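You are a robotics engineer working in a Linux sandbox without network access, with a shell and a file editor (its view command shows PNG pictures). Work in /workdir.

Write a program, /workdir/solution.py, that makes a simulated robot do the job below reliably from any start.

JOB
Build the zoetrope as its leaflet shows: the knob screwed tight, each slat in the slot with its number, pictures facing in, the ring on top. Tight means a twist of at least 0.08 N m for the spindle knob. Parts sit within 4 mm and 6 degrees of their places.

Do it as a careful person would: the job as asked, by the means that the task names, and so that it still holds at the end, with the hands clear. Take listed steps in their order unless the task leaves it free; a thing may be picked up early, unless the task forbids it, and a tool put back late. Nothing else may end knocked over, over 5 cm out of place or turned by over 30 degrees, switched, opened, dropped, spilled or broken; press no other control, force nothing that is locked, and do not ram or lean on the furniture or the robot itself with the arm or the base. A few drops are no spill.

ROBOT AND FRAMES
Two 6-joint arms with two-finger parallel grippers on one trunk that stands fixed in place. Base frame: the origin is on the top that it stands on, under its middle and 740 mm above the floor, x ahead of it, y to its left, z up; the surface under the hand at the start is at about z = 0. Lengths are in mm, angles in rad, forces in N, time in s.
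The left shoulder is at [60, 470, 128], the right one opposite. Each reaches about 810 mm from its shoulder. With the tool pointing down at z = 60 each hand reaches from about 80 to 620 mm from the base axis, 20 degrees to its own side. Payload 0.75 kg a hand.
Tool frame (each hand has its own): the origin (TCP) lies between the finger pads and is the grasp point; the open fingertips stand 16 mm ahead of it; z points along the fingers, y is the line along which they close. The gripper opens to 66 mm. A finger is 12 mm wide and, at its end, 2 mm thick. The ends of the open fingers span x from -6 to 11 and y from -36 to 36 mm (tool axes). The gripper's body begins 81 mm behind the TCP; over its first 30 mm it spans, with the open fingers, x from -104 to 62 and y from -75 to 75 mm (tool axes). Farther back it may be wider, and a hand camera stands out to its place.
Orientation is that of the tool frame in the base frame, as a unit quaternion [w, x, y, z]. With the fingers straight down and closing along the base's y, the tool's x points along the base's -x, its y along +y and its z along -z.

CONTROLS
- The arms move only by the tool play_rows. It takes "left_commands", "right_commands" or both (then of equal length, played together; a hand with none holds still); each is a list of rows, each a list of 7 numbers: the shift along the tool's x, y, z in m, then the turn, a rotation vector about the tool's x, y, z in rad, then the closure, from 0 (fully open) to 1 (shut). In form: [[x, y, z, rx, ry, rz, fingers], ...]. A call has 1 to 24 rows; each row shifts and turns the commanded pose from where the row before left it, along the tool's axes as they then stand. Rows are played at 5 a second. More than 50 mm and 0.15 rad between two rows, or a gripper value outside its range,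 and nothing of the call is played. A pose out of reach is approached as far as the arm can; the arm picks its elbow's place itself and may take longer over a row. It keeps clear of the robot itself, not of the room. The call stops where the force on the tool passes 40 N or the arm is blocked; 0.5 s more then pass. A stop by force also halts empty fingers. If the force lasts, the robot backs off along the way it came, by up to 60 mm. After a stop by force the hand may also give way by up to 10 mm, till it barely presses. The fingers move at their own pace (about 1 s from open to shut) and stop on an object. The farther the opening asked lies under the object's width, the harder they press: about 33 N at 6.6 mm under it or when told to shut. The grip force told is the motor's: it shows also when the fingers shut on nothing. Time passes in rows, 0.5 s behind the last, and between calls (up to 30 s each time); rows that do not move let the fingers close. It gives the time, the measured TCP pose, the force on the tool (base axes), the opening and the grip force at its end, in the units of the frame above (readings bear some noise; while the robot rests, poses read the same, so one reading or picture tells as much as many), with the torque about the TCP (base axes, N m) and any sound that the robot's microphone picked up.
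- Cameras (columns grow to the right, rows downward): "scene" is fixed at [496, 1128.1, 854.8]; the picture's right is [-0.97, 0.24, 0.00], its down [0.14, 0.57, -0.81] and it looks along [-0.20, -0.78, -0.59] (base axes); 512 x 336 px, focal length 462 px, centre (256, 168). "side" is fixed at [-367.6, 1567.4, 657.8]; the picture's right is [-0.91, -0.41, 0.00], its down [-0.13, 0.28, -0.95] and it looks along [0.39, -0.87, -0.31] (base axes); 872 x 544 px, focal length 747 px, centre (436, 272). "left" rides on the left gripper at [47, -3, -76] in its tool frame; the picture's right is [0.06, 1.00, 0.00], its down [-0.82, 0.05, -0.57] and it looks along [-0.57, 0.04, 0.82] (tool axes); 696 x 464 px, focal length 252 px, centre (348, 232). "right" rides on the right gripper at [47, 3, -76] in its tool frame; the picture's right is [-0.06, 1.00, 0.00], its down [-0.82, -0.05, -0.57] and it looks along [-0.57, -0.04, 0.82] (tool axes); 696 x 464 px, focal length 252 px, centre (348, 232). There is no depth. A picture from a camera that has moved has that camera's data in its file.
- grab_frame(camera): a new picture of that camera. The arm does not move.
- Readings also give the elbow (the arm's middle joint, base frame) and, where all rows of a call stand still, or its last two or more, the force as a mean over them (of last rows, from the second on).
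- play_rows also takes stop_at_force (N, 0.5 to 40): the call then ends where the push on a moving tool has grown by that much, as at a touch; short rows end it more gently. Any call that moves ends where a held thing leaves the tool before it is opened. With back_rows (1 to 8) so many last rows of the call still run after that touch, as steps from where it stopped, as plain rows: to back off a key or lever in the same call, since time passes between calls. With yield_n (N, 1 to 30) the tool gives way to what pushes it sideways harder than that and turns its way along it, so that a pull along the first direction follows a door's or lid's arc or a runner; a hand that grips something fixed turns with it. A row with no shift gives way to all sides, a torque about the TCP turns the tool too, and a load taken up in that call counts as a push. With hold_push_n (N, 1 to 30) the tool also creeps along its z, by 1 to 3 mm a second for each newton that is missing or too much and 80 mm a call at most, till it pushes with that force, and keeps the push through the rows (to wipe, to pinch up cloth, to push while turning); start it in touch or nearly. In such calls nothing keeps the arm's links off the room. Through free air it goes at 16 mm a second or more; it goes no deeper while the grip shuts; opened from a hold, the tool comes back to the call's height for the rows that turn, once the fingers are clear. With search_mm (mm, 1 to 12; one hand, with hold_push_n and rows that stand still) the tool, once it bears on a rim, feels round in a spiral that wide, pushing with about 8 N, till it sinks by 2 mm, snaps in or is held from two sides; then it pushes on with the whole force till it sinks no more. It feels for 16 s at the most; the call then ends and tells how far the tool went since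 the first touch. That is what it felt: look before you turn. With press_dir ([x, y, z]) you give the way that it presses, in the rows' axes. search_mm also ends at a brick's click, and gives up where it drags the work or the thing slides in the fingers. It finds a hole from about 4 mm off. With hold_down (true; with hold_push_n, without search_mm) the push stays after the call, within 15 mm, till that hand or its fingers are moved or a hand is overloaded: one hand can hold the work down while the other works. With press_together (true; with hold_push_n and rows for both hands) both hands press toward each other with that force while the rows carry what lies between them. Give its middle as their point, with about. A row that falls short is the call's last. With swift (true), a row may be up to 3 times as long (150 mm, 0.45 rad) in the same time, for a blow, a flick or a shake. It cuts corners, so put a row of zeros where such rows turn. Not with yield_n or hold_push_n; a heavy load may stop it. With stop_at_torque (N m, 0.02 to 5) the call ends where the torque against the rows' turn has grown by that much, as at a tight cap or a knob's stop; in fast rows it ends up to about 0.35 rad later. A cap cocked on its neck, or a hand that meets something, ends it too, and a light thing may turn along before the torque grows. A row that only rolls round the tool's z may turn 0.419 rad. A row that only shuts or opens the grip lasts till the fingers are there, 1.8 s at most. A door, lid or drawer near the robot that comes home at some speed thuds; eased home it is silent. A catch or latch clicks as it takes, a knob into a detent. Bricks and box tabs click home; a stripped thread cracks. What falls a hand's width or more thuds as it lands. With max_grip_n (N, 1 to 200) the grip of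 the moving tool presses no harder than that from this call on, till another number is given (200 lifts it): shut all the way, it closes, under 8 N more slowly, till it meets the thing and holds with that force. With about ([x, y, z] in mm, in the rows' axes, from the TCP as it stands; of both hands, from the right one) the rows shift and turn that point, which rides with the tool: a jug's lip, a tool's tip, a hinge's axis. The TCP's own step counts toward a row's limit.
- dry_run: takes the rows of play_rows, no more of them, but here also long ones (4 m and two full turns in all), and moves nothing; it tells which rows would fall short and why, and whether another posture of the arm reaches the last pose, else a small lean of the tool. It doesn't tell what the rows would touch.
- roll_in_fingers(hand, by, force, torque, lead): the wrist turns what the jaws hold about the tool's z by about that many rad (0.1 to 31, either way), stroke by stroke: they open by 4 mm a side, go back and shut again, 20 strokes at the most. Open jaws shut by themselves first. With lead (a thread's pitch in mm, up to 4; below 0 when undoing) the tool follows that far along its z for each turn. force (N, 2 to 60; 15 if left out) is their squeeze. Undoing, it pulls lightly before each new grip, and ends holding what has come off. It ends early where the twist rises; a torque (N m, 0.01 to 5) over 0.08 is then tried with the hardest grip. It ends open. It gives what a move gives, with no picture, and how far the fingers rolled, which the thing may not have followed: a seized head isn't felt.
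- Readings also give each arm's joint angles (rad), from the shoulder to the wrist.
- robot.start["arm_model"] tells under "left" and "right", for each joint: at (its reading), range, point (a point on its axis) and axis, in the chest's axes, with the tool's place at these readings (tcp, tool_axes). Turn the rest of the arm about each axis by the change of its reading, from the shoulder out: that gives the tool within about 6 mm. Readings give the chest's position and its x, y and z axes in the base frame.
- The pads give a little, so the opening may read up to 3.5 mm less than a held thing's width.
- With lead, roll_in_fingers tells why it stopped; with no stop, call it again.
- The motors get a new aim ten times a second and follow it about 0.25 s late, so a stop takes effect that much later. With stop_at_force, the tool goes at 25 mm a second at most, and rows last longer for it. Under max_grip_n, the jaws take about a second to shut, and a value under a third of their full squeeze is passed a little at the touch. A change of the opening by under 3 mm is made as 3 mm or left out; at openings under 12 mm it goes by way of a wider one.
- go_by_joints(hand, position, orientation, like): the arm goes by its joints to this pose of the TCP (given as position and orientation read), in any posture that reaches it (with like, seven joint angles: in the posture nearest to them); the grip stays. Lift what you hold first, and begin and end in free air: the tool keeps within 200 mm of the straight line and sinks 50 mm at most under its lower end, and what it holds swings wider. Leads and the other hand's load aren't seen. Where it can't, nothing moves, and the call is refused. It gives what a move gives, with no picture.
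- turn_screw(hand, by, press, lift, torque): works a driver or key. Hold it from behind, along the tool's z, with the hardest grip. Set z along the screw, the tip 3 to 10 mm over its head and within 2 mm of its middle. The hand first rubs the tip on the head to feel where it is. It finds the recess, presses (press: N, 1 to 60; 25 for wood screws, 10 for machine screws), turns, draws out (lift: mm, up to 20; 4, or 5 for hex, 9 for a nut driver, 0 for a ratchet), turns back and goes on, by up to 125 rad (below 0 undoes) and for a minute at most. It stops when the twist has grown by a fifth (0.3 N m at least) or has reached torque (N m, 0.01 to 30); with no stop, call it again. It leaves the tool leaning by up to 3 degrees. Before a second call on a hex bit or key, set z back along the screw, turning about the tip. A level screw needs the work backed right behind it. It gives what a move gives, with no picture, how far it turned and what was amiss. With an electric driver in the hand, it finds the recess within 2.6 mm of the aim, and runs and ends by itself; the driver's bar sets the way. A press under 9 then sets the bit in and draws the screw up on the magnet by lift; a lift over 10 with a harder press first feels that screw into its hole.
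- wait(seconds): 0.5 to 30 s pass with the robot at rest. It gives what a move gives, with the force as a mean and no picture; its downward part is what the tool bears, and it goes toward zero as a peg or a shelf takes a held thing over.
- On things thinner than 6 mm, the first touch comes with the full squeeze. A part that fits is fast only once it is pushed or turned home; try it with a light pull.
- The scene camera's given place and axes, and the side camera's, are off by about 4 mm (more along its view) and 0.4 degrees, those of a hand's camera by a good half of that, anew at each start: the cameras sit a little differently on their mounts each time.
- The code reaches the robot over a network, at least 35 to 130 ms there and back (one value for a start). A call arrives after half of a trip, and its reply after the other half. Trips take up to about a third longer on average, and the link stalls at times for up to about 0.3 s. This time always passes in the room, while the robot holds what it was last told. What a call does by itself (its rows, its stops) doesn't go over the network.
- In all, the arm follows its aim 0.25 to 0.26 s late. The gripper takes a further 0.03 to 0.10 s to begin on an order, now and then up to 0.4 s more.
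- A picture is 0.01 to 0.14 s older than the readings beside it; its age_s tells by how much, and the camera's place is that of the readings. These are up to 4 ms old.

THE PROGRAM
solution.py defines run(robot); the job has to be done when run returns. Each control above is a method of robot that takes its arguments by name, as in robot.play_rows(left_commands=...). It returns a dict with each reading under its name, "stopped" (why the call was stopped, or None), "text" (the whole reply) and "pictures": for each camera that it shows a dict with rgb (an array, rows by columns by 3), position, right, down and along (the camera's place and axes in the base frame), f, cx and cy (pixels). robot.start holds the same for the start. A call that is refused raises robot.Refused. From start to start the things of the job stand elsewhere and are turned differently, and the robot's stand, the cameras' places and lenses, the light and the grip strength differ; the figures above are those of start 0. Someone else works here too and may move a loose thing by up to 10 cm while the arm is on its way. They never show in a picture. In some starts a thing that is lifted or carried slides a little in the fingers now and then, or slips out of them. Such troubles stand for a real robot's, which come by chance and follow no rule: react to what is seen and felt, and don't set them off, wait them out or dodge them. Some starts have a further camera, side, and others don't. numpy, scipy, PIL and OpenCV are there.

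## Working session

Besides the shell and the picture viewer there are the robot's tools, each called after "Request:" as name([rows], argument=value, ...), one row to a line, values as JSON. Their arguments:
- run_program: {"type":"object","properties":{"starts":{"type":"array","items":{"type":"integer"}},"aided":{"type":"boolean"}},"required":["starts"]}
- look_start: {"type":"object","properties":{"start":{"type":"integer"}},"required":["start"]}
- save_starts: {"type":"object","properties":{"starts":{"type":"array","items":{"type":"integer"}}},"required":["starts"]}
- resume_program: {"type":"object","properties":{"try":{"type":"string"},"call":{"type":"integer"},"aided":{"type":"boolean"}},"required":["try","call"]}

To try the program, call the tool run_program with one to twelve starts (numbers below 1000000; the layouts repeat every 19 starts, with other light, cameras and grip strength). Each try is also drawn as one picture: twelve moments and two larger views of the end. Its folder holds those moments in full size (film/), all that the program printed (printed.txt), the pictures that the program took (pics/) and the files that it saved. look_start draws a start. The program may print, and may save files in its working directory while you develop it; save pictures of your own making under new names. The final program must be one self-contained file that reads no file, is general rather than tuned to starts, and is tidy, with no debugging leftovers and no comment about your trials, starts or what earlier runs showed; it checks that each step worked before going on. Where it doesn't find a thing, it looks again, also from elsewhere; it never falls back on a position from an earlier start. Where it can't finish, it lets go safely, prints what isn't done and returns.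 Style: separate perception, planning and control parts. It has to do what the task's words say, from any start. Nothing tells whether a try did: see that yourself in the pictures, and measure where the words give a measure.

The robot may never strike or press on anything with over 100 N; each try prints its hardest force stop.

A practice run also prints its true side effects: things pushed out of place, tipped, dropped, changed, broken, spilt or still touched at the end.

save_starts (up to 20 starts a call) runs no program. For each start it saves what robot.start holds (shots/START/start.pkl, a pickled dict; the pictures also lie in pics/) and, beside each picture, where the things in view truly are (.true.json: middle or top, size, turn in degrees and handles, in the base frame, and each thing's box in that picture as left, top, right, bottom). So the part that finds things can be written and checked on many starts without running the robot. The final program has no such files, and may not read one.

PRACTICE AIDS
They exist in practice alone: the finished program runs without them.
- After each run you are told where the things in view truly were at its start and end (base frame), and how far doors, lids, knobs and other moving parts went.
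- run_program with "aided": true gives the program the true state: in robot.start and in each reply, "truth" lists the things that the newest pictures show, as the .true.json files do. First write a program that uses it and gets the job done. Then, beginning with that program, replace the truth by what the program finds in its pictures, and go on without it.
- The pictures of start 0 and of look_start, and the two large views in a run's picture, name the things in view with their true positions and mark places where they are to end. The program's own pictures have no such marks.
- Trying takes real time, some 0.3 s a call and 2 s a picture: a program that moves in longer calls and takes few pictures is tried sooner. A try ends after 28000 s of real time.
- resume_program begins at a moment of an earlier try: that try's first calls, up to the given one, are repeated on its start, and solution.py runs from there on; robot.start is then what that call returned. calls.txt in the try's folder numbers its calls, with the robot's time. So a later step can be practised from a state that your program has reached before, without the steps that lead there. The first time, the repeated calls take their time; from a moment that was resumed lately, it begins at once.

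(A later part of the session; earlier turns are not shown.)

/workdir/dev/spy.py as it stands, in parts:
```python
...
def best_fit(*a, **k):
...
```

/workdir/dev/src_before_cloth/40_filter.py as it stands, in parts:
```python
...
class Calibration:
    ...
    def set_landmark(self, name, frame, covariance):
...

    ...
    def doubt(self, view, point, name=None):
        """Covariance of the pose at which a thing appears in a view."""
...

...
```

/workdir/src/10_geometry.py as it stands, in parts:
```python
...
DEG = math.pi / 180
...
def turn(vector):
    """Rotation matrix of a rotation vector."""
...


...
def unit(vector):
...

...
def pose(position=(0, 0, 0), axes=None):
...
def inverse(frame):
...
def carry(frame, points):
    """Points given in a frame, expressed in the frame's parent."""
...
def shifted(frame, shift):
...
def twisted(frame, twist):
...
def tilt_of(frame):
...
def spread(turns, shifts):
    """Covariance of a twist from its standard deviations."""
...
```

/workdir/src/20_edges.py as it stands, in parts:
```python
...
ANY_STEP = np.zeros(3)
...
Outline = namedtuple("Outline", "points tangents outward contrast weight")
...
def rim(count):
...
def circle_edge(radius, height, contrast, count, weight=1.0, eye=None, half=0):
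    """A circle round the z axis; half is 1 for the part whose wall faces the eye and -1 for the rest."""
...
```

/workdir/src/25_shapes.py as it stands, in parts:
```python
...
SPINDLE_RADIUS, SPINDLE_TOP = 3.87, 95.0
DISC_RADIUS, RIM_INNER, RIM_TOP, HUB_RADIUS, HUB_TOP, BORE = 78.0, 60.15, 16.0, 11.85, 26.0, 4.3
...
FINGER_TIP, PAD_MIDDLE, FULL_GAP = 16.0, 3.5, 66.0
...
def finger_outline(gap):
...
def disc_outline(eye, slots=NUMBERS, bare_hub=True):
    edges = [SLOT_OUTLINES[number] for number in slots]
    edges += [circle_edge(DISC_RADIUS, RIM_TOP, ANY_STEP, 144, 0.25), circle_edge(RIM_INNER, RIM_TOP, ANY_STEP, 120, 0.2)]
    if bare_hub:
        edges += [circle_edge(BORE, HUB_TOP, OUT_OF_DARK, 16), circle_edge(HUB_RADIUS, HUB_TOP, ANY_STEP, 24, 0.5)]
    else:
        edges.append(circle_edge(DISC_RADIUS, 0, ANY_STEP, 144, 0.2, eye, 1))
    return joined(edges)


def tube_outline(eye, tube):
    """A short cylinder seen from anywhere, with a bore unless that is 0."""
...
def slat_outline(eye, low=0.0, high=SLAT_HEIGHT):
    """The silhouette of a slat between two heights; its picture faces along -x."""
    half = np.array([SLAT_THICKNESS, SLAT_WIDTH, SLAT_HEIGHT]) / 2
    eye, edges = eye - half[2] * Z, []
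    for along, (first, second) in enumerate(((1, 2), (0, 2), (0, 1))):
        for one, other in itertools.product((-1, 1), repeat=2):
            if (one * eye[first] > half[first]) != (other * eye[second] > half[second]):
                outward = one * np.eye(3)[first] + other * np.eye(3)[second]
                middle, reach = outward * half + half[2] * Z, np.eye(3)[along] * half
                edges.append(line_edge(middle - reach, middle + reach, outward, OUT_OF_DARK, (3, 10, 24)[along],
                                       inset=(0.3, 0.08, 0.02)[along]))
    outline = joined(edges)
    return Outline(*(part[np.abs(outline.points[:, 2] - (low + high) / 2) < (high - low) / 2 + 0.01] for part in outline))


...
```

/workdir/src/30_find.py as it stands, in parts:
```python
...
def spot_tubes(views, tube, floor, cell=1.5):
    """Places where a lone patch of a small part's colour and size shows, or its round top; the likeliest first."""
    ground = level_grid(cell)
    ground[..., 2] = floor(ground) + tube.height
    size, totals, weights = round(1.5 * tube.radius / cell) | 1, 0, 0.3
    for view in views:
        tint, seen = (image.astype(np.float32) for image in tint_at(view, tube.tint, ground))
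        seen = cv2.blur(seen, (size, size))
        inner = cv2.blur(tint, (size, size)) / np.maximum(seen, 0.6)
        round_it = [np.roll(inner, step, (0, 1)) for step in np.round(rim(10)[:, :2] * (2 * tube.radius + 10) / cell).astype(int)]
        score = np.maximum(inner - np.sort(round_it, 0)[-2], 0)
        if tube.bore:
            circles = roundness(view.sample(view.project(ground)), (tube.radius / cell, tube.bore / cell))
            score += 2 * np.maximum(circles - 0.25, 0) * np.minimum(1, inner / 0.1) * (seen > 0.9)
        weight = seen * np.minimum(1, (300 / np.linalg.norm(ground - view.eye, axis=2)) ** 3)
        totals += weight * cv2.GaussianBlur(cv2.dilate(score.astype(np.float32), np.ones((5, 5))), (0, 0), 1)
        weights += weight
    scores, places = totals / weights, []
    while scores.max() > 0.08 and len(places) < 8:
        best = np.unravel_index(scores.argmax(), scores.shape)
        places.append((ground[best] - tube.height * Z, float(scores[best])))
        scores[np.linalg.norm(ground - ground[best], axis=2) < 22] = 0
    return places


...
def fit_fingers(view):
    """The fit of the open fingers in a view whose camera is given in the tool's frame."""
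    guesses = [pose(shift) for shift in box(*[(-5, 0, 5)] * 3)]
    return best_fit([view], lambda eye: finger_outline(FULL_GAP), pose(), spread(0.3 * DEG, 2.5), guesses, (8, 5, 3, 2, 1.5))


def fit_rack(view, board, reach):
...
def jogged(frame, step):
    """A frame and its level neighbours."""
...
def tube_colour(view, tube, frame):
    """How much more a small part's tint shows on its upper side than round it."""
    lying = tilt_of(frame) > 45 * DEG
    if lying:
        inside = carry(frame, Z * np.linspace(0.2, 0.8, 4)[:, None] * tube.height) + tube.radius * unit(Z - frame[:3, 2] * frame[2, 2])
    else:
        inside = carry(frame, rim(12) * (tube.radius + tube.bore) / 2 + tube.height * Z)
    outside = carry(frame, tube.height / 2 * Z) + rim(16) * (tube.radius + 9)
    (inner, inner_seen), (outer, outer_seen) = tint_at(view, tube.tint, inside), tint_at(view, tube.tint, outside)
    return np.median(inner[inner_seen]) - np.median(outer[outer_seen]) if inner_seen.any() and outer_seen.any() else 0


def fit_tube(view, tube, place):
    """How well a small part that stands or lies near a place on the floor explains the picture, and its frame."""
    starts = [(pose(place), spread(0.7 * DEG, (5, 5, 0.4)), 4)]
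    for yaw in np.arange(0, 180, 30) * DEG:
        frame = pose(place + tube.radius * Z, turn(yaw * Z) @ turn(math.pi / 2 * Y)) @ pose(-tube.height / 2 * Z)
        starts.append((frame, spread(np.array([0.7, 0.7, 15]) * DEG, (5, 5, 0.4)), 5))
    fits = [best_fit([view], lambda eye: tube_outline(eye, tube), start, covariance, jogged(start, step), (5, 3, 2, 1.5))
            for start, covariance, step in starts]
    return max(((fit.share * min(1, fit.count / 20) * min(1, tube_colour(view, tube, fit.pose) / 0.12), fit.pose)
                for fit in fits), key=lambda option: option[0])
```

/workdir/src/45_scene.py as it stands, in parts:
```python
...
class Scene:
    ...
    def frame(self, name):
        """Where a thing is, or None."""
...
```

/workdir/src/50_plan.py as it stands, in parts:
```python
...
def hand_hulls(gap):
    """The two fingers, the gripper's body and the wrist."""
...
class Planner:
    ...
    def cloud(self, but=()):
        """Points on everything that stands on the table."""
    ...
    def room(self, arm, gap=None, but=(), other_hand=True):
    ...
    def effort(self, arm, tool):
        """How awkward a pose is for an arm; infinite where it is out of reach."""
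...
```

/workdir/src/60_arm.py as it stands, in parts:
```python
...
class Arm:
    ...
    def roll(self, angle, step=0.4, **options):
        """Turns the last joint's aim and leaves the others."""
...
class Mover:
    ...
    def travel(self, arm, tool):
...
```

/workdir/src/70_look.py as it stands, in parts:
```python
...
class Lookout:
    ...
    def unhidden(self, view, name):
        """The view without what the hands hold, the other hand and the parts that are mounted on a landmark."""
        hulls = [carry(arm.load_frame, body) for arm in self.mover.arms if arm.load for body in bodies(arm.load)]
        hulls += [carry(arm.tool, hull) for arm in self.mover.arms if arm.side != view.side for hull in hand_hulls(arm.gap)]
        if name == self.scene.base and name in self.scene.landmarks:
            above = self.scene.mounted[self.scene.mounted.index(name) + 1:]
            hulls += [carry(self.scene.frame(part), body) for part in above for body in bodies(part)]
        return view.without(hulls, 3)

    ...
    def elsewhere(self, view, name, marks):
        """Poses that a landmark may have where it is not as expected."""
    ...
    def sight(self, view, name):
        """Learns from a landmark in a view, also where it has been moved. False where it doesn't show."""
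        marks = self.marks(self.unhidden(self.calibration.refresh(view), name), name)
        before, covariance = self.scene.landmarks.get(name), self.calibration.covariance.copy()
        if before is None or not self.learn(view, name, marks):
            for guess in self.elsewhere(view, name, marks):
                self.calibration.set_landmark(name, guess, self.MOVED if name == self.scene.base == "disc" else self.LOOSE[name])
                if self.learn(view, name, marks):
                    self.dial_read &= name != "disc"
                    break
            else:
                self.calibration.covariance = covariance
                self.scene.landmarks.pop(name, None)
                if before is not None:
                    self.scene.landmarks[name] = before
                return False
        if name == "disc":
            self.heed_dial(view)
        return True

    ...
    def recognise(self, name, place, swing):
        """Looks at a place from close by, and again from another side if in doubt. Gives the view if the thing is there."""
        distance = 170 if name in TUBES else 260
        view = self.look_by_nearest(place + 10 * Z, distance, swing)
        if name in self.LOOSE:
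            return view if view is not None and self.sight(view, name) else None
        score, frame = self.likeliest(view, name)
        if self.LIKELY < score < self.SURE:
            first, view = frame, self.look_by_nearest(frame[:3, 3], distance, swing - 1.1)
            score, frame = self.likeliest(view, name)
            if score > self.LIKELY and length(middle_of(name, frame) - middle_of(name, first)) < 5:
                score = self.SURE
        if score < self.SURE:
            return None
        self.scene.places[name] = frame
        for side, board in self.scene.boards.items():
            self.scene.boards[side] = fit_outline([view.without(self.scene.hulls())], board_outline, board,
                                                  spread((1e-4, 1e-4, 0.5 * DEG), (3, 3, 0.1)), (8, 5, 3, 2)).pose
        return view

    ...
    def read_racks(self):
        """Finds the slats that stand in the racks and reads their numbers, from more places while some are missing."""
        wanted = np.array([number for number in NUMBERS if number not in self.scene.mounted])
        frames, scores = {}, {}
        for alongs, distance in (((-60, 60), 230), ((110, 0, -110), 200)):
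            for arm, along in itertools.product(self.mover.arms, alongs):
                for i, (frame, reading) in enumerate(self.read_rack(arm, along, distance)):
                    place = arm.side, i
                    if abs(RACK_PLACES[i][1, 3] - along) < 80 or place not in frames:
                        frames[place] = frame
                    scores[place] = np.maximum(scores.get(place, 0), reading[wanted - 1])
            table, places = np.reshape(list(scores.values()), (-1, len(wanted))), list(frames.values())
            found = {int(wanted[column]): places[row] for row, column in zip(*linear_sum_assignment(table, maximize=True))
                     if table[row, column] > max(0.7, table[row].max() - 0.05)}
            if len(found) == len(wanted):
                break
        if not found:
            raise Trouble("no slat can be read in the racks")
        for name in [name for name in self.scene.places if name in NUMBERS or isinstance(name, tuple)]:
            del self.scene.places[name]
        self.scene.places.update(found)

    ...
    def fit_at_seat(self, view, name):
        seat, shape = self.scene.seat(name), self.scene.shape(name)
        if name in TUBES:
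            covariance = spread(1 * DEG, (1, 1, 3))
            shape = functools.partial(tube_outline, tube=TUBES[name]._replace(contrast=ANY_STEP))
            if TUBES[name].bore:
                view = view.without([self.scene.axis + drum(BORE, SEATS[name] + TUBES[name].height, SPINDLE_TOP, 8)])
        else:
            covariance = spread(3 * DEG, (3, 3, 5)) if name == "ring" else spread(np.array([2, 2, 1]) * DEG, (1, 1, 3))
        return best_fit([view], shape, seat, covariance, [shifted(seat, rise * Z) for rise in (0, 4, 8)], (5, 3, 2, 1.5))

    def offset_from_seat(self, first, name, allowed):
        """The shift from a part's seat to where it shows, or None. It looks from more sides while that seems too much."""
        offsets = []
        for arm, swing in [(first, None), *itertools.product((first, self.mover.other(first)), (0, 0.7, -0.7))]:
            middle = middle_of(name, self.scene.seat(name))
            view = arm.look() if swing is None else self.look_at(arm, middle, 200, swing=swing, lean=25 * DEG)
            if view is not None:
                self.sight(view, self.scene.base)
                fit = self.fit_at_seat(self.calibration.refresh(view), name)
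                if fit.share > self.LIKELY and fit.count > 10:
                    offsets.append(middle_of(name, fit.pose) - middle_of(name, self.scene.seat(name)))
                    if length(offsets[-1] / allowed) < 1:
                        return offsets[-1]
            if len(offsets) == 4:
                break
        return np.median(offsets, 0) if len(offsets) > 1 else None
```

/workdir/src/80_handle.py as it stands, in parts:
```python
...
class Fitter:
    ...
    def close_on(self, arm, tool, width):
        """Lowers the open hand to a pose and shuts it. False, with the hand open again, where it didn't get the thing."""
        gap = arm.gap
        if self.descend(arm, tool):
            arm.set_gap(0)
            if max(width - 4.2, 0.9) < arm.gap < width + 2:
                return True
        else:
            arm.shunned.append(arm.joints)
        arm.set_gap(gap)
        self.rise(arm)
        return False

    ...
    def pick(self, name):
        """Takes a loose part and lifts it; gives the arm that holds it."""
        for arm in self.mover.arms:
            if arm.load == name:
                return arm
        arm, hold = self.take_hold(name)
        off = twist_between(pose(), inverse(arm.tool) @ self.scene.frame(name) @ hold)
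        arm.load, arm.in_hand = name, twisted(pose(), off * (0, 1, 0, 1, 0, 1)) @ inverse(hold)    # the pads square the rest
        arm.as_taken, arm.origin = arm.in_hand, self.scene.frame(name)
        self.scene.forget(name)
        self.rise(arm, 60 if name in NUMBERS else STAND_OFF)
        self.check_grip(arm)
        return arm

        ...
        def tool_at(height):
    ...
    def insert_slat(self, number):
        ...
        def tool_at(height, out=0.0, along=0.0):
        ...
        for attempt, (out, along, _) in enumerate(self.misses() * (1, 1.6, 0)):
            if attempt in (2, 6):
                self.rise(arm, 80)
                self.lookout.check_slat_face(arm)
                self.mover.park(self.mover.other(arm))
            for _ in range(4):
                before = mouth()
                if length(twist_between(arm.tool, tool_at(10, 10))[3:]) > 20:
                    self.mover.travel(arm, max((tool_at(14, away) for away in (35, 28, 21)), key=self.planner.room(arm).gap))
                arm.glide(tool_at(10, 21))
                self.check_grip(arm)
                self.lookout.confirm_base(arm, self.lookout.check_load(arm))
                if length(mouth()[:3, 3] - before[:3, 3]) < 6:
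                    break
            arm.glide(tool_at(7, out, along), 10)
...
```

```bash
cd /workdir && cat src/35_read.py src/40_filter.py src/45_scene.py src/50_plan.py
```

```text
# ======================================================================================
# Perception: reading the numbers on the slats and on the disc's dial
# ======================================================================================

# Pen strokes of the digits; each point is two hex figures, 0 to 8 across and 0 to 12 upward.
STROKES = ("4c 2b 19 06 13 21 40 61 73 86 79 6b 4c", "1a 4c 40,10 80", "19 2b 4c 6b 79 67 23 00 80",
           "0b 1c 4c 7b 79 57 46 65 83 61 40 21 02", "60 6c 03 83", "7c 0c 17 48 77 84 71 40 11 02",
           "6b 4c 1b 08 13 31 40 61 84 67 48 05", "0c 8c 45 30",
           "46 27 0a 1c 4c 7c 89 67 46 15 03 11 40 71 83 75 46", "11 40 61 84 89 6b 4c 1b 08 25 44 87")
DIAL_RADIUS, DIAL_FLOOR, DIAL_TYPE = 45.5, 7.0, 11.0
SLAT_NUMBER_HEIGHT, SLAT_TYPE = 69.0, 15.5


def number_image(number):
    """A number in ink on blank paper, 28 pixels tall on a sheet of 36 by 48."""
    image, figures = np.zeros((144, 192), np.float32), str(number)
    for place, figure in enumerate(figures):
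        for stroke in STROKES[int(figure)].split(","):
            points = np.array([(int(x, 16) - 4, 6 - int(y, 16)) for x, y in stroke.split()])
            points = points * (8.3 - 0.8 * len(figures), 8) + (96 + 76 * (place - (len(figures) - 1) / 2), 72)
            cv2.polylines(image, [points.astype(np.int32)], False, 1, 17)
    return cv2.GaussianBlur(cv2.resize(image, (48, 36), interpolation=cv2.INTER_AREA), (0, 0), 1.3)


NUMBER_IMAGES = {number: number_image(number) for number in NUMBERS}


def likeness(view, middle, right, up, height, numbers):
    """How well print of this height at this place matches each number; zeros where it is out of sight."""
    columns, rows = np.meshgrid(np.arange(-27.5, 28), np.arange(-22.5, 23))
    pixels = view.project(middle + (columns[..., None] * right - rows[..., None] * up) * height / 28)
    if view.shows(pixels).mean() < 0.9:
        return np.zeros(len(numbers))
    ink = -view.sample(pixels).mean(2)
    return np.array([cv2.matchTemplate(ink, NUMBER_IMAGES[n], cv2.TM_CCOEFF_NORMED).max() for n in numbers])


def read_slat(view, slat):
    """How well a slat's face matches each of the twelve numbers."""
    middle = carry(slat, (-SLAT_THICKNESS / 2, 0, SLAT_NUMBER_HEIGHT))
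    return likeness(view, middle, -slat[:3, 1], slat[:3, 2], SLAT_TYPE, NUMBERS)


def read_dial(view, disc):
    """How far the disc's frame has to turn till its numbers match, or None where the reading is unsure."""
    def score(frame):
        return sum(max(0.0, likeness(view, carry(frame, DIAL_RADIUS * toward(-n * 30 * DEG) + DIAL_FLOOR * Z),
                                     -frame[:3, 1], frame[:3, 0], DIAL_TYPE, [n])[0] - 0.4) for n in NUMBERS)

    for angles in (np.r_[-16:17:2, 30:331:30] * DEG, np.arange(0, 360, 3) * DEG):
        scores = np.array([score(disc @ pose(axes=turn(angle * Z))) for angle in angles])
        best = angles[scores.argmax()]
        near = np.abs(wrapped(angles - best)) < 7 * DEG
        if scores.max() > 1.5 * scores[~near].max() + 0.4:
            return best + np.average(wrapped(angles - best), weights=near * np.maximum(scores - scores.max() / 2, 0))
    return None


# ======================================================================================
# Perception: calibrating the arms against the things that their cameras see
# ======================================================================================

class Calibration:
    """A Kalman filter over both arms' errors and the poses of the landmarks (the foot and the disc)."""

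    PICTURE_NOISE = spread(0.06 * DEG, 0.15)

    def __init__(self, chains):
        self.chains = chains
        size = len(Chain.ERRORS)
        self.block = {"left": slice(0, size), "right": slice(size, 2 * size),
                      "foot": slice(2 * size, 2 * size + 6), "disc": slice(2 * size + 6, 2 * size + 12)}
        self.errors = {side: np.zeros(size) for side in SIDES}
        self.landmarks, self.misfit = {}, 0.0
        self.covariance = np.diag(np.r_[Chain.ERRORS, Chain.ERRORS, np.ones(12)] ** 2)

    def mount(self, side):
        """The camera's pose in its tool's frame."""
        return twisted(CAMERA[side], self.errors[side][Chain.MOUNT])

    def true_tool(self, side, joints, read):
        return self.chains[side].distortion(joints, self.errors[side]) @ read

    def joints_for(self, side, tool, margin=0.0):
        """The joint readings at which the tool truly is at this pose, or None."""
        chain, read = self.chains[side], tool
        for _ in range(3):
            joints = chain.solve(read)
            if joints is None:
                return None
            read = inverse(chain.distortion(joints, self.errors[side])) @ tool
        return chain.solve(read, margin)

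    def refresh(self, view):
        """Gives a hand's view the poses that follow from the present estimate."""
        view.tool = self.true_tool(view.side, view.joints, view.read)
        view.camera = view.tool @ self.mount(view.side)
        return view

    def set_landmark(self, name, frame, covariance):
        block = self.block[name]
        self.landmarks[name] = frame
        self.covariance[block, :] = self.covariance[:, block] = 0
        self.covariance[block, block] = covariance

    def loosen(self, name, covariance):
        self.covariance[self.block[name], self.block[name]] += covariance

    def distrust(self, side):
        self.covariance[self.block[side], self.block[side]] += np.diag(Chain.ERRORS ** 2) / 4

    def sensitivity(self, view, point, name=None):
        """How the apparent pose of a thing at this point changes with the state, and the picture's own noise."""
        def moved_to_point(origin):
            return np.block([[np.eye(3), np.zeros((3, 3))], [cross_matrix(origin - point), np.eye(3)]])

        arm = self.chains[view.side].distortion_slopes(view.joints, self.errors[view.side])
        arm = moved_to_point(np.zeros(3)) @ arm
        from_eye = moved_to_point(view.eye)
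        arm[:, Chain.MOUNT] = from_eye @ np.kron(np.eye(2), view.tool[:3, :3])
        slopes = np.zeros((6, len(self.covariance)))
        slopes[:, self.block[view.side]] = -arm
        if name:
            slopes[:, self.block[name]] = np.eye(6)
        return slopes, from_eye @ self.PICTURE_NOISE @ from_eye.T

    def doubt(self, view, point, name=None):
        """Covariance of the pose at which a thing appears in a view."""
        slopes, noise = self.sensitivity(view, point, name)
        return slopes @ self.covariance @ slopes.T + noise

    def observe(self, view, name, fit):
        """Learns from a landmark's fit. False where it disagrees too much with what is known."""
        slopes, noise = self.sensitivity(view, fit.pose[:3, 3], name)
        noise = noise + 0.002 * slopes @ self.covariance @ slopes.T
        return self.update(fit, twist_between(self.landmarks[name], fit.pose), slopes, noise)

    def observe_fingers(self, side, fit):
        """Learns the mount from a fit of the fingers, made in the tool's frame."""
        slopes = np.zeros((6, len(self.covariance)))
        slopes[:, self.block[side]][:, Chain.MOUNT] = -np.block(
            [[np.eye(3), np.zeros((3, 3))], [cross_matrix(self.mount(side)[:3, 3]), np.eye(3)]])
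        return self.update(fit, twist_between(np.eye(4), fit.pose), slopes, spread(1 * DEG, 0.3))

    def update(self, fit, surprise, slopes, noise):
        values, vectors = np.linalg.eigh(fit.information)
        known = values > 1e-6
        root = (vectors[:, known] * np.sqrt(values[known])).T
        surprise = root @ surprise + vectors[:, known].T @ fit.gradient / np.sqrt(values[known])
        slopes = root @ slopes
        variance = slopes @ self.covariance @ slopes.T + root @ noise @ root.T + np.eye(len(root))
        self.misfit = float(surprise @ np.linalg.solve(variance, surprise))
        if self.misfit > 60:
            return False
        gain = np.linalg.solve(variance * max(1.0, self.misfit / 15), slopes @ self.covariance).T
        change = gain @ surprise
        self.covariance = self.covariance - gain @ slopes @ self.covariance
        self.covariance = (self.covariance + self.covariance.T) / 2
        for side in SIDES:
            self.errors[side] = self.errors[side] + change[self.block[side]]
        for name, frame in self.landmarks.items():
            self.landmarks[name] = twisted(frame, change[self.block[name]])
        return True


# ======================================================================================
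# Perception: what is known of the table
# ======================================================================================

class Scene:
    """Where each thing is, and how far the zoetrope is built. Slats go by their numbers."""

    def __init__(self, calibration):
        self.landmarks = calibration.landmarks
        self.places = {}            # things that lie or stand loose
        self.hints = {}             # where a thing that is not yet found may be
        self.boards = {}
        self.cloths = []            # the middles of crumpled cloths, under which a small part may lie
        self.mounted = ["foot"]     # in the order of building

    @property
    def base(self):
        """The landmark that tells where the spindle is."""
        return "disc" if "disc" in self.mounted else "foot"

    @property
    def axis(self):
        return self.landmarks[self.base][:3, 3] * (1, 1, 0)

    def seat(self, name):
        """Where a part belongs."""
        if name in NUMBERS:
            return self.landmarks["disc"] @ slot_frame(name) @ pose(-SLOT_DEPTH * Z)
        return pose(self.axis + SEATS[name] * Z)

    def frame(self, name):
        """Where a thing is, or None."""
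        if name in self.mounted and name != self.base:
            return self.seat(name)
        return self.landmarks.get(name, self.places.get(name))

    def forget(self, name):
        """Drops a loose thing's place, keeping it as a hint."""
        frame = self.landmarks.pop(name, self.places.pop(name, None))
        if frame is not None:
            self.hints[name] = [frame[:3, 3]]

    def turn_disc(self, angle):
        """Notes that the disc has turned, and with it whatever stands on it."""
        motion = turned_about(self.axis, angle * Z)
        for frames in (self.places, self.landmarks):
            frames.update({name: motion @ frame for name, frame in frames.items()
                           if name != "foot" and length((frame[:3, 3] - self.axis)[:2]) < DISC_RADIUS})

    def things(self, but=()):
        frames = {name: self.frame(name) for name in [*self.mounted, *self.landmarks, *self.places] if name not in but}
        return {name: frame for name, frame in frames.items() if frame is not None}

    def hulls(self, but=()):
        return [carry(frame, body) for name, frame in self.things(but).items() for body in bodies(name)]

    @property
    def far_wall(self):
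        """The x beyond which the wall behind the leaflet may stand."""
        return self.places["leaflet"][0, 3] + LEAFLET_DEPTH if "leaflet" in self.places else math.inf

    def floor(self, points, skirt=0.0):
        """The height of the table or board under some points; skirt widens the boards."""
        height = np.zeros(np.shape(points)[:-1])
        for board in self.boards.values():
            x, y, _ = np.moveaxis(carry(inverse(board), points), -1, 0)
            over = (x > BOARD_NEAR - skirt) & (x < BOARD_FAR + skirt) & (np.abs(y) < BOARD_HALF + skirt)
            height = np.maximum(height, BOARD_TOP * over)
        return height

    def shape(self, name):
        """The outline that a thing shows as the building stands."""
        if name in TUBES:
            return lambda eye: tube_outline(eye, TUBES[name])
        if name == "foot" and "bearing" in self.mounted:
            return lambda eye: joined([foot_base_outline(eye), spindle_outline(eye, SEATS["disc"])])
        if name == "disc":
            slots = [number for number in NUMBERS if number not in self.mounted]
            return lambda eye: disc_outline(eye, slots, name not in self.mounted)
        return {"foot": foot_outline, "ring": ring_outline}.get(name, lambda eye: slat_outline(eye, 14))


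# ======================================================================================
# Planning: room to move
# ======================================================================================

SIDE_WALL = -602.0      # the y beyond which the wall on the right may stand
ELBOW_LIMIT = SIDE_WALL + 57.0
FIXTURES = [drum(50, 0, 100), drum(25, 100, 500)]       # the robot's mast
ARM_BASE = [drum(108, 0, 8), drum(68, 0, 170)]
HANGING_CLOTH = [drum(0.85 * CLOTH_RADIUS, -CLOTH_HANG, 0)]
BOARD = box((BOARD_NEAR, BOARD_FAR), (-BOARD_HALF, BOARD_HALF), (0, RACK_BAR))
RACK = box((-10, 10), (-BOARD_HALF, BOARD_HALF), (BOARD_TOP, RACK_BAR))
BOARD_EDGES = np.r_[box(np.arange(BOARD_NEAR, BOARD_FAR, 5), (-BOARD_HALF, BOARD_HALF), [BOARD_TOP]),
                    box((BOARD_NEAR, BOARD_FAR), np.arange(-BOARD_HALF, BOARD_HALF + 1, 5), [BOARD_TOP])]


def surface(hulls, spacing):
    """Points spread over the faces of convex bodies."""
    points = []
    for corners in hulls:
        for a, b, c in corners[ConvexHull(corners).simplices]:
            count = 1 + int(max(length(b - a), length(c - a), length(c - b)) / spacing)
            points += [a + ((b - a) * i + (c - a) * j) / count for i in range(count + 1) for j in range(count + 1 - i)]
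    points = np.array(points)
    return points[np.unique(np.round(points / spacing), axis=0, return_index=True)[1]]


@functools.lru_cache(None)
def surface_of(name):
    special = {"mast": FIXTURES, "arm base": ARM_BASE, "rack": [RACK], "hand": hand_hulls(FULL_GAP)}
    return surface(special.get(name) or bodies(name), 14 if name in ("leaflet", "mast", "arm base", "hand") else 5)


def hand_hulls(gap):
    """The two fingers, the gripper's body and the wrist."""
    finger = np.concatenate([box(xs, (gap / 2, gap / 2 + thickness), [z]) for xs, thickness, z in (
        ((-1, 9), 2, FINGER_TIP), ((-8, 13), 11, -4), ((-29, 30), 29, -50), ((-29, 30), 30, -80))])
    body = np.r_[box((-106, 62), (-28, 28), (-79, -150)), box((-24, 24), (-75, 75), (-76, -115))]
    return [finger, finger * (1, -1, 1), body, box((-45, 45), (-45, 45), (-150, -245))]


class Room:
    """Tells how near a hand, with what it holds, comes to the things round it."""

    def __init__(self, scene, cloud, hulls, hanging=None):
        self.scene, self.cloud, self.corners = scene, cloud.astype(np.float32), np.concatenate(hulls)
        self.hanging = hanging and Room(scene, cloud, hanging)
        self.planes = [np.unique(np.round(ConvexHull(hull).equations, 4), axis=0).astype(np.float32) for hull in hulls]
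        self.extent = self.corners.min(0) - 60, self.corners.max(0) + 60

    def side_gap(self, tool):
        local = (self.cloud - tool[:3, 3].astype(np.float32)) @ tool[:3, :3].astype(np.float32)
        local = local[((local > self.extent[0]) & (local < self.extent[1])).all(1)].T
        xs, ys, _ = carry(tool, self.corners).T
        to_wall = min(60.0, ys.min() - SIDE_WALL, self.scene.far_wall - xs.max())
        return min(float((planes[:, :3] @ local + planes[:, 3:]).max(0).min(initial=to_wall)) for planes in self.planes)

    def floor_gap(self, tool, skirt=2.0):
        corners = carry(tool, self.corners)
        return float((corners[:, 2] - self.scene.floor(corners, skirt)).min())

    def gap(self, tool):
        below = self.hanging.gap(pose(tool[:3, 3])) if self.hanging else math.inf
        return min(self.side_gap(tool), self.floor_gap(tool) - 8, below)


class Planner:
    """Chooses poses for the hands, and ways between them."""

    MARGINS = (22.0, 13.0, 6.0)

    def __init__(self, scene, arms):
        self.scene, self.arms = scene, arms

    def cloud(self, but=()):
        """Points on everything that stands on the table."""
        frames = [*self.scene.things(but).items(), ("mast", pose()), *(("rack", b) for b in self.scene.boards.values())]
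        frames += [("arm base", pose(arm.chain.shoulder * (1, 1, 0))) for arm in self.arms]
        return np.concatenate([carry(frame, surface_of(name)) for name, frame in frames])

    def room(self, arm, gap=None, but=(), other_hand=True):
        clouds, hulls = [self.cloud([*but, *(each.load for each in self.arms)])], hand_hulls(arm.gap if gap is None else gap)
        for other in self.arms:
            if other is not arm and other_hand:
                clouds.append(carry(other.tool, surface_of("hand")))
                if other.load:
                    clouds.append(carry(other.tool @ other.in_hand, surface_of(other.load)))
        if arm.load == "cloth":
            return Room(self.scene, np.concatenate(clouds), hulls, HANGING_CLOTH)
        if arm.load:
            hulls.append(carry(arm.in_hand, np.concatenate(bodies(arm.load))))
        return Room(self.scene, np.concatenate(clouds), hulls)

    def effort(self, arm, tool):
        """How awkward a pose is for an arm; infinite where it is out of reach."""
        joints = arm.calibration.joints_for(arm.side, tool, 0.07)
        if joints is None or joints[4] < 0.25 or arm.chain.elbow_y(joints) < ELBOW_LIMIT:
            return math.inf
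        bend = joints[2] - arm.chain.kink
        cost = 4 * max(0, 1.15 - bend) ** 2 + 2 * max(0, bend - 2.4) ** 2 + 0.12 * joints[5] ** 2 + 0.3 * joints[3] ** 2
        cramped = joints[2] > 2.65 or length((carry(tool, -100 * Z) - arm.chain.shoulder)[:2]) < 180
        return cost + 10 * cramped + 3 * sum(np.abs(joints - shunned).max() < 0.2 for shunned in arm.shunned)

    def best_pose(self, arm, options, room, enough=10.0):
        """Of (cost, pose, stand-off) options, the cheapest with room, as (cost, pose); or (inf, None)."""
        best = math.inf, None
        for cost, tool, off in sorted(options, key=lambda option: option[0]):
            if cost >= best[0]:
                break
            if room.floor_gap(tool) < 0.5:
                continue
            cost += max(self.effort(arm, end) for end in (tool, shifted(tool, off)))
            if cost < best[0]:
                gap = min(room.side_gap(shifted(tool, off * share)) for share in (0, 0.3, 0.6, 1))
                cost += 6 * max(0, 1 - gap / enough) ** 2 + sum(room.floor_gap(tool, skirt) < 0 for skirt in (5, 8, 12))
                if gap > 0.15 * enough and cost < best[0]:
                    best = cost, tool
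        return best

    def viewpoint(self, arm, point, distance, swing=0.0, lean=10 * DEG, row=105):
        """A pose from which the hand's camera has a point in its open upper part, or None."""
        ray = CAMERA[arm.side][:3, :3] @ unit([0, (row - 232) / 252, 1])
        facing, options = heading(point - arm.chain.shoulder) + swing, []
        for yaw, tip, far in itertools.product(np.arange(-180, 180, 20) * DEG, np.arange(-30, 50, 15) * DEG, (1, 1.3)):
            axes = tool_axes(facing + yaw, lean + tip)
            tool = pose(point - axes @ (CAMERA[arm.side][:3, 3] + far * distance * ray), axes)
            options.append((yaw ** 2 + 3 * tip ** 2 + 3 * (far - 1), tool, 0 * Z))
        return self.best_pose(arm, options, self.room(arm), 40)[1]

    def route(self, arm, goal):
        """Joint angles through which the arm reaches the goal's with as much room to spare as can be had."""
        room = self.room(arm)
        for margin in self.MARGINS:
            corners = self.route_with(arm, goal, room, margin)
            if corners:
                return corners
        raise Trouble(f"the {arm.side} hand has no free way")

    def route_with(self, arm, goal, room, margin):
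        """The shortest way that keeps a margin from things, except near ends that are nearer to them; or None."""
        def true_tool(joints):
            return arm.calibration.true_tool(arm.side, joints, arm.chain.forward(joints))

        def apart(first, second):
            twist = twist_between(first, second)
            return length(twist[3:]) + 130 * length(twist[:3])

        def spare(joints):
            tool = true_tool(joints)
            needed = min(margin, *(gap - 3 + margin / 110 * apart(end, tool) for end, gap in ends))
            return min(room.gap(tool) - needed, arm.chain.elbow_y(joints) - ELBOW_LIMIT + 12)

        def is_open(first, second):
            span, share = 600 * np.abs(second - first)[:3].sum() + 250 * np.abs(second - first)[3:].sum() + 1, 0.0
            while share < 1:
                extra = spare(first + share * (second - first))
                if extra < 0:
                    return False
                share += (10 + extra) / span
            return True

        ends = [(tool, room.gap(tool)) for tool in (arm.tool, true_tool(goal))]
        if is_open(arm.joints, goal):
            return [goal]
        nodes = [arm.joints, goal] + [via for via in self.vias(arm, goal) if spare(via) > 0]
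        places = np.array([arm.chain.forward(node)[:3, 3] for node in nodes]) * (1, 1, 1.6)
        costs = np.linalg.norm(places[:, None] - places, axis=2) + 30
        costs += 40 * np.linalg.norm(np.array(nodes)[:, None] - nodes, axis=2)
        checked = set()
        while True:
            before, path = dijkstra(costs, indices=0, return_predecessors=True)[1], [1]
            if before[1] < 0:
                return None
            while path[0]:
                path.insert(0, before[path[0]])
            for leg in set(zip(path, path[1:])) - checked:
                checked.add(leg)
                if not is_open(nodes[leg[0]], nodes[leg[1]]):
                    costs[leg] = 0
                    break
            else:
                return [nodes[index] for index in path[1:]]

    def vias(self, arm, goal):
        """Joint angles of poses along the way, raised and drawn in."""
        for share in (0, 0.25, 0.5, 0.75, 1):
            tool = arm.chain.forward(arm.joints + share * (goal - arm.joints))
            out = (tool[:3, 3] - arm.chain.shoulder) * (1, 1, 0)
            for rise, radius in itertools.product((0, 35, 80, 150), (length(out), length(out) - 60, 390, 290)):
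                joints = arm.chain.solve(shifted(tool, rise * Z + unit(out) * radius - out), 0.05)
                if joints is not None and (rise or radius != length(out)):
                    yield joints
```

```bash
cd /workdir && cat src/55_grips.py; awk 'length>120{print FILENAME":"FNR": "length}' src/*.py
```

```text
# ======================================================================================
# Planning: grips, and where to put things
# ======================================================================================

STAND_OFF = 45.0
YAWS = np.arange(-180, 180, 15) * DEG
Grip = namedtuple("Grip", "arm hold gap")     # hold: the tool's pose in the part's frame


def grip_width(name):
    if name in TUBES:
        return 2 * TUBES[name].radius
    widths = {"foot": 2 * SPINDLE_RADIUS, "disc": 2 * HUB_RADIUS, "ring": RING_RADIUS + 1 - RING_INNER}
    return widths.get(name, SLAT_THICKNESS)


def pinch(point, axes, depth, middle=PAD_MIDDLE):
    """The tool's pose with a point between its pads, so deep behind the fingertips."""
    return pose(point, axes) @ pose((-middle, 0, depth - FINGER_TIP))


def tube_grips(name, frame):
    """(cost, pose) of the ways to take a small part by its round wall; a lying one so that it can be stood up."""
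    def overreach(lean, depth, under):
        return max(0, 1.5 + 5 * abs(math.sin(lean)) + depth * math.cos(lean) - under)

    radius, height = TUBES[name][:2]
    centre, lying = middle_of(name, frame), tilt_of(frame) > 45 * DEG
    under = radius if lying else height / 2
    if lying:
        ways = itertools.product(heading(frame[:3, 2]) + np.array([0, math.pi]), np.array([55, 48, 42, -35]) * DEG)
    else:
        ways = itertools.product(YAWS, np.array([0, 20, 32, 44, 54, -20, -32]) * DEG)
    for yaw, lean in ways:
        depth = np.clip((under - 1.5 - 5 * abs(math.sin(lean))) / math.cos(lean), 3, 8)
        point, axes = centre + overreach(lean, depth, under) * Z, tool_axes(yaw, lean)
        if lying:
            point -= overreach(math.pi / 2 - abs(lean), depth, height / 2) * np.sign(lean) * toward(yaw)
        else:
            axes = turn_onto(Z, frame[:3, 2]) @ axes
        middle = 0 if name == "knob" and not lean else PAD_MIDDLE
        yield (0 if lying or not lean else 3 + 2 * lean ** 2), pinch(point, axes, depth, middle)


def grips(name, frame):
    """(cost, pose) of the ways to take a part."""
    if name in TUBES:
        return list(tube_grips(name, frame))
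    if name == "ring":
        wall = (RING_RADIUS + 1 + RING_INNER) / 2
        holds = [pinch(wall * toward(yaw) + 3 * Z, tool_axes(yaw + sign * math.pi / 2), 0)
                 for yaw in YAWS for sign in (1, -1)]
    elif name in NUMBERS:
        holds = [pinch(SLAT_HEIGHT * Z, tool_axes(sign * math.pi / 2), 17) for sign in (1, -1)]
    elif name == "foot":
        return [(3 * lean, frame @ pinch(62 * Z, tool_axes(yaw, lean), 8))
                for yaw in YAWS for lean in np.array([0, 14, 28]) * DEG]
    else:
        holds = [pinch(12 * Z, tool_axes(yaw), 0) for yaw in YAWS]
    return [(0, frame @ hold) for hold in holds]


def work_seat(planner):
    """The place on the disc's rim at which both hands set slats in best; x points outward."""
    def cost(seat):
        options = [(0, tool, 25 * seat[:3, 0]) for _, tool in grips(1, seat)]
        return max(planner.best_pose(arm, options, room, 25)[0] for arm in planner.arms) + 0.05 * seat[0, 0]

    scene = planner.scene
    room = Room(scene, planner.cloud(scene.mounted), hand_hulls(20))
    rim_top = pose(SLOT_RADIUS * X + (SEATS["disc"] + RIM_TOP) * Z)
    return min((pose(scene.axis, turn(angle * Z)) @ rim_top for angle in YAWS), key=cost)


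def turn_to_work(planner, number):
    """How far the disc has to turn to bring a slot to the work place."""
    return wrapped(heading(work_seat(planner)[:3, 0]) - heading(planner.scene.seat(number)[:3, 0]))


def choose_grip(planner, name):
    """The hand and the hold that make a part easiest to take and to mount."""
    def onward(arm, hold):
        if name in NUMBERS:
            return planner.effort(arm, work @ hold)
        if name == "disc":
            return min(3, planner.effort(arm, pose(scene.axis + SPINDLE_TOP * Z, work[:3, :3] @ turn(30 * DEG * Z)) @ hold))
        return max((planner.effort(arm, pose(spot, frame[:3, :3]) @ hold) for spot in way), default=0)

    scene, best = planner.scene, (math.inf, None)
    frame, work, way = scene.frame(name), work_seat(planner), way_to_better_site(planner) if name == "foot" else []
    sunk = scene.floor(frame[:3, 3]) - carry(frame, np.concatenate(bodies(name)))[:, 2].min()
    frame = shifted(frame, max(0, sunk) * Z)
    for arm, spare in itertools.product([arm for arm in planner.arms if not arm.load], (22, 12)):
        gap = grip_width(name) + spare
        options = [(cost + 6 / spare + onward(arm, inverse(frame) @ tool), tool, STAND_OFF * Z)
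                   for cost, tool in grips(name, frame)]
        cost, tool = planner.best_pose(arm, options, planner.room(arm, gap, [name], other_hand=False))
        if cost < best[0]:
            best = cost, Grip(arm, inverse(frame) @ tool, gap)
    if best[1] is None:
        raise Trouble(f"no hand can take the {title(name)}")
    return best[1]


def choose_centring(planner, offset):
    """The grip on the ring, where it belongs, whose fingers close along its offset and so push it back."""
    seat, best = planner.scene.seat("ring"), (math.inf, None)
    gap = grip_width("ring") + 14 + 2 * length(offset)
    options = [(20 * (tool[:3, 0] @ unit(offset)) ** 2, tool, STAND_OFF * Z) for _, tool in grips("ring", seat)]
    for arm in planner.arms:
        cost, tool = planner.best_pose(arm, options, planner.room(arm, gap, planner.scene.mounted, other_hand=False))
        if cost < best[0]:
            best = cost, Grip(arm, inverse(seat) @ tool, gap)
    if best[1] is None:
        raise Trouble("no hand can centre the ring")
    return best[1]


def choose_placing(planner, arm, place, turn_cost=0.0):
    """(cost, frame) of the part in hand standing at a place, turned as suits the arm best."""
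    options = [(turn_cost * yaw ** 2, place @ pose(axes=turn(yaw * Z)) @ inverse(arm.in_hand), 35 * Z) for yaw in YAWS]
    room = Room(planner.scene, planner.cloud([arm.load, *planner.scene.mounted]), hand_hulls(arm.gap + 16))
    cost, tool = planner.best_pose(arm, options, room)
    return cost, None if tool is None else tool @ arm.in_hand


def spot_gaps(planner, spots, but=()):
    """How far each spot on the table is from the nearest thing or board's edge."""
    cloud = np.concatenate([planner.cloud(but), *(carry(board, BOARD_EDGES) for board in planner.scene.boards.values())])
    return cKDTree(cloud[cloud[:, 2] < 150, :2]).query(np.asarray(spots)[..., :2])[0]


def free_spots(planner, arm, room):
    """Spots in a hand's easy reach with this much room round them, the handiest first."""
    middle = arm.chain.shoulder * (1, 1, 0) + 330 * toward(-np.sign(arm.chain.shoulder[1]) * 0.6)
    spots = box(np.arange(-220, 161, 20), np.arange(-200, 201, 20), [0])
    spots = middle + spots[np.argsort(np.linalg.norm(spots, axis=1), kind="stable")]
    return spots[(spot_gaps(planner, spots) > room) & (np.abs(spots[:, 1]) < abs(arm.chain.shoulder[1]) - room / 2)]


def choose_spot(planner, arm):
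    """The frame in which to stand the part in hand on a free spot."""
    radius = np.linalg.norm(np.concatenate(bodies(arm.load))[:, :2], axis=1).max()
    drop = max(0, 1 - carry(inverse(arm.in_hand), hand_hulls(arm.gap)[0])[:, 2].min())      # the fingers may stand out
    best = math.inf, None
    for spot in free_spots(planner, arm, radius + 30):
        option = choose_placing(planner, arm, pose(spot + (planner.scene.floor(spot) + drop) * Z))
        best = min(best, option, key=lambda each: each[0])
        if best[0] < 2:
            return best[1]
    if best[1] is None:
        raise Trouble(f"there is no room to put the {title(arm.load)} down")
    return best[1]


def choose_cloth_way(planner, arm, start, goal):
    """A hand's poses at both ends for carrying a cloth unturned; the fingertips stay above any part under it."""
    def best(place, yaw):
        point = place + (planner.scene.floor(place) + 17) * Z
        options = [(3 * lean ** 2, pinch(point, tool_axes(yaw, lean), 0), CLOTH_HANG * Z)
                   for lean in np.arange(0, 41, 8) * DEG]
        return planner.best_pose(arm, options, room)

    room = Room(planner.scene, planner.cloud(["cloth", *TUBES]), hand_hulls(FULL_GAP))
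    ways = [(best(start, yaw), best(goal, yaw)) for yaw in YAWS]
    (_, first), (_, second) = min(ways, key=lambda way: way[0][0] + way[1][0])
    if first is None or second is None:
        raise Trouble("the cloth is out of reach")
    return first, second


def way_to_better_site(planner):
    """Spots through which to slide the foot, ending where both hands reach it clearly better; none if all is well."""
    def cost(spots):
        reach = np.max([np.linalg.norm((spots - arm.chain.shoulder)[..., :2], axis=-1) for arm in planner.arms], 0)
        return reach + 0.15 * np.linalg.norm(spots - start, axis=-1)

    def open_from(first, spots):
        shares = np.linspace(0, 1, 12)[:, None]
        gaps = spot_gaps(planner, first + shares[..., None] * (spots - first), planner.scene.mounted) - FOOT_RADIUS
        return spots[(gaps > np.minimum(18, gaps[0] - 2 + 30 * shares)).all(0)]

    start, sites = planner.scene.axis, box(np.arange(235, 340, 5), np.arange(-60, 100, 5), [0])
    sites = sites[cost(sites) < cost(start) - 15]
    ways = [[site] for site in open_from(start, sites)]
    ways += [[via, site] for via in open_from(start, start + 35 * rim(8)) for site in open_from(via, sites)]
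    return min(ways, key=lambda way: cost(way[-1]) + 15 * len(way) + 0.01 * length(way[-1] - way[0]), default=[])


def title(name):
    return f"slat {name}" if name in NUMBERS else name


def choose_turning(planner, angle):
    """The grip, on the disc's rim or on a slat in it, for turning it by this angle; and the width that it takes."""
    scene, best = planner.scene, (math.inf, None, None)
    disc, onward = scene.frame("disc"), turned_about(scene.axis, angle * Z)
    for arm, number in itertools.product([arm for arm in planner.arms if not arm.load], NUMBERS):
        seated = number in scene.mounted
        width = SLAT_THICKNESS if seated else DISC_RADIUS - RIM_INNER
        tip = (0, 0, SLAT_HEIGHT - SLOT_DEPTH - 17) if seated else ((DISC_RADIUS + RIM_INNER) / 2 - SLOT_RADIUS, 0, -6)
        tools = [disc @ slot_frame(number) @ pinch(tip, tool_axes(sign * math.pi / 2), 0) for sign in (1, -1)]
        options = [(planner.effort(arm, onward @ tool), tool, STAND_OFF * Z) for tool in tools
                   if abs(wrapped(heading(-tool[:3, 0]) - heading(tool[:3, 3] - arm.chain.shoulder)) + angle) < 2.6]
        cost, tool = planner.best_pose(arm, options, planner.room(arm, width + 14, ["disc", number], other_hand=False))
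        if cost < best[0]:
            best = cost, Grip(arm, inverse(disc) @ tool, width + 14), width
    if best[1] is None:
        raise Trouble("no hand can turn the disc")
    return best[1:]
src/25_shapes.py:79: 122
src/25_shapes.py:124: 122
src/30_find.py:165: 130
src/30_find.py:214: 125
src/30_find.py:233: 135
src/30_find.py:247: 121
src/50_plan.py:83: 125
src/55_grips.py:88: 124
src/55_grips.py:131: 121
src/70_look.py:123: 124
src/70_look.py:167: 129
src/70_look.py:234: 124
src/70_look.py:328: 122
src/70_look.py:408: 121
src/70_look.py:411: 122
src/80_handle.py:40: 122
src/80_handle.py:115: 125
src/80_handle.py:238: 121
src/80_handle.py:399: 125
```

```bash
cd /workdir && cp -r src tmp/src_before_tidy && python - <<'E'
import sys; sys.path.insert(0,'dev'); from ed import *
sub('''    edges += [circle_edge(DISC_RADIUS, RIM_TOP, ANY_STEP, 144, 0.25), circle_edge(RIM_INNER, RIM_TOP, ANY_STEP, 120, 0.2)]
''','''    edges += [circle_edge(DISC_RADIUS, RIM_TOP, ANY_STEP, 144, 0.25),
              circle_edge(RIM_INNER, RIM_TOP, ANY_STEP, 120, 0.2)]
''')
sub('''    return Outline(*(part[np.abs(outline.points[:, 2] - (low + high) / 2) < (high - low) / 2 + 0.01] for part in outline))
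''','''    between = np.abs(outline.points[:, 2] - (low + high) / 2) < (high - low) / 2 + 0.01
    return Outline(*(part[between] for part in outline))
''')
sub('''    size, totals, weights = round(1.5 * tube.radius / cell) | 1, 0, 0.3
''','''    size, totals, weights = round(1.5 * tube.radius / cell) | 1, 0, 0.3
    aside = np.round(rim(10)[:, :2] * (2 * tube.radius + 10) / cell).astype(int)
''')
sub('''        round_it = [np.roll(inner, step, (0, 1)) for step in np.round(rim(10)[:, :2] * (2 * tube.radius + 10) / cell).astype(int)]
''','''        round_it = [np.roll(inner, step, (0, 1)) for step in aside]
''')
sub('''    return best_fit([view], lambda eye: finger_outline(FULL_GAP), pose(), spread(0.3 * DEG, 2.5), guesses, (8, 5, 3, 2, 1.5))
''','''    return best_fit([view], lambda eye: finger_outline(FULL_GAP), pose(), spread(0.3 * DEG, 2.5), guesses,
                    (8, 5, 3, 2, 1.5))
''')
sub('''    lying = tilt_of(frame) > 45 * DEG
    if lying:
        inside = carry(frame, Z * np.linspace(0.2, 0.8, 4)[:, None] * tube.height) + tube.radius * unit(Z - frame[:3, 2] * frame[2, 2])
''','''    if tilt_of(frame) > 45 * DEG:
        up = unit(Z - frame[:3, 2] * frame[2, 2])
        inside = carry(frame, Z * np.linspace(0.2, 0.8, 4)[:, None] * tube.height) + tube.radius * up
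''')
sub('''    fits = [best_fit([view], lambda eye: tube_outline(eye, tube), start, covariance, jogged(start, step), (5, 3, 2, 1.5))
''','''    shape = functools.partial(tube_outline, tube=tube)
    fits = [best_fit([view], shape, start, covariance, jogged(start, step), (5, 3, 2, 1.5))
''')
sub('''        clouds, hulls = [self.cloud([*but, *(each.load for each in self.arms)])], hand_hulls(arm.gap if gap is None else gap)
''','''        clouds = [self.cloud([*but, *(each.load for each in self.arms)])]
        hulls = hand_hulls(arm.gap if gap is None else gap)
''')
sub('''            return min(3, planner.effort(arm, pose(scene.axis + SPINDLE_TOP * Z, work[:3, :3] @ turn(30 * DEG * Z)) @ hold))
''','''            on_spindle = pose(scene.axis + SPINDLE_TOP * Z, work[:3, :3] @ turn(30 * DEG * Z))
            return min(3, planner.effort(arm, on_spindle @ hold))
''')
sub('''    drop = max(0, 1 - carry(inverse(arm.in_hand), hand_hulls(arm.gap)[0])[:, 2].min())      # the fingers may stand out
''','''    drop = max(0, 1 - carry(inverse(arm.in_hand), hand_hulls(arm.gap)[0])[:, 2].min())  # the fingers may stand out
''') if False else None
sub('''        hulls += [carry(arm.tool, hull) for arm in self.mover.arms if arm.side != view.side for hull in hand_hulls(arm.gap)]
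''','''        hulls += [carry(arm.tool, hull) for arm in self.mover.arms if arm.side != view.side
                  for hull in hand_hulls(arm.gap)]
''')
sub('''            for guess in self.elsewhere(view, name, marks):
                self.calibration.set_landmark(name, guess, self.MOVED if name == self.scene.base == "disc" else self.LOOSE[name])
''','''            doubt = self.MOVED if name == self.scene.base == "disc" else self.LOOSE[name]
            for guess in self.elsewhere(view, name, marks):
                self.calibration.set_landmark(name, guess, doubt)
''')
sub('''"""Looks at a place from close by, and again from another side if in doubt. Gives the view if the thing is there."""''',
    '''"""Looks at a place from close by, and from another side if in doubt. Gives the view if the thing is there."""''')
sub('''            found = {int(wanted[column]): places[row] for row, column in zip(*linear_sum_assignment(table, maximize=True))
''','''            pairs = zip(*linear_sum_assignment(table, maximize=True))
            found = {int(wanted[column]): places[row] for row, column in pairs
''')
sub('''        return best_fit([view], shape, seat, covariance, [shifted(seat, rise * Z) for rise in (0, 4, 8)], (5, 3, 2, 1.5))
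''','''        guesses = [shifted(seat, rise * Z) for rise in (0, 4, 8)]
        return best_fit([view], shape, seat, covariance, guesses, (5, 3, 2, 1.5))
''')
sub('''"""The shift from a part's seat to where it shows, or None. It looks from more sides while that seems too much."""''',
    '''"""The shift from a part's seat to where it shows, or None. It looks from more sides while that is too much."""''')
sub('''"""Lowers the open hand to a pose and shuts it. False, with the hand open again, where it didn't get the thing."""''',
    '''"""Lowers the open hand to a pose and shuts it. False, with the hand open again, where it missed the thing."""''')
sub('''        arm.load, arm.in_hand = name, twisted(pose(), off * (0, 1, 0, 1, 0, 1)) @ inverse(hold)    # the pads square the rest
''','''        off *= (0, 1, 0, 1, 0, 1)       # the pads square the rest
        arm.load, arm.in_hand = name, twisted(pose(), off) @ inverse(hold)
''')
sub('''                    self.mover.travel(arm, max((tool_at(14, away) for away in (35, 28, 21)), key=self.planner.room(arm).gap))
''','''                    beside = [tool_at(14, away) for away in (35, 28, 21)]
                    self.mover.travel(arm, max(beside, key=self.planner.room(arm).gap))
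''')
E
awk 'length>120{print FILENAME":"FNR": "length": "$0}' src/*.py
```

```text
src/55_grips.py:132: 121:     cloud = np.concatenate([planner.cloud(but), *(carry(board, BOARD_EDGES) for board in planner.scene.boards.values())])
src/80_handle.py:239: 121:         self.calibration.loosen(self.scene.base, self.TOUCHED if self.scene.base == "disc" else spread(0, (0.6, 0.6, 0)))
```

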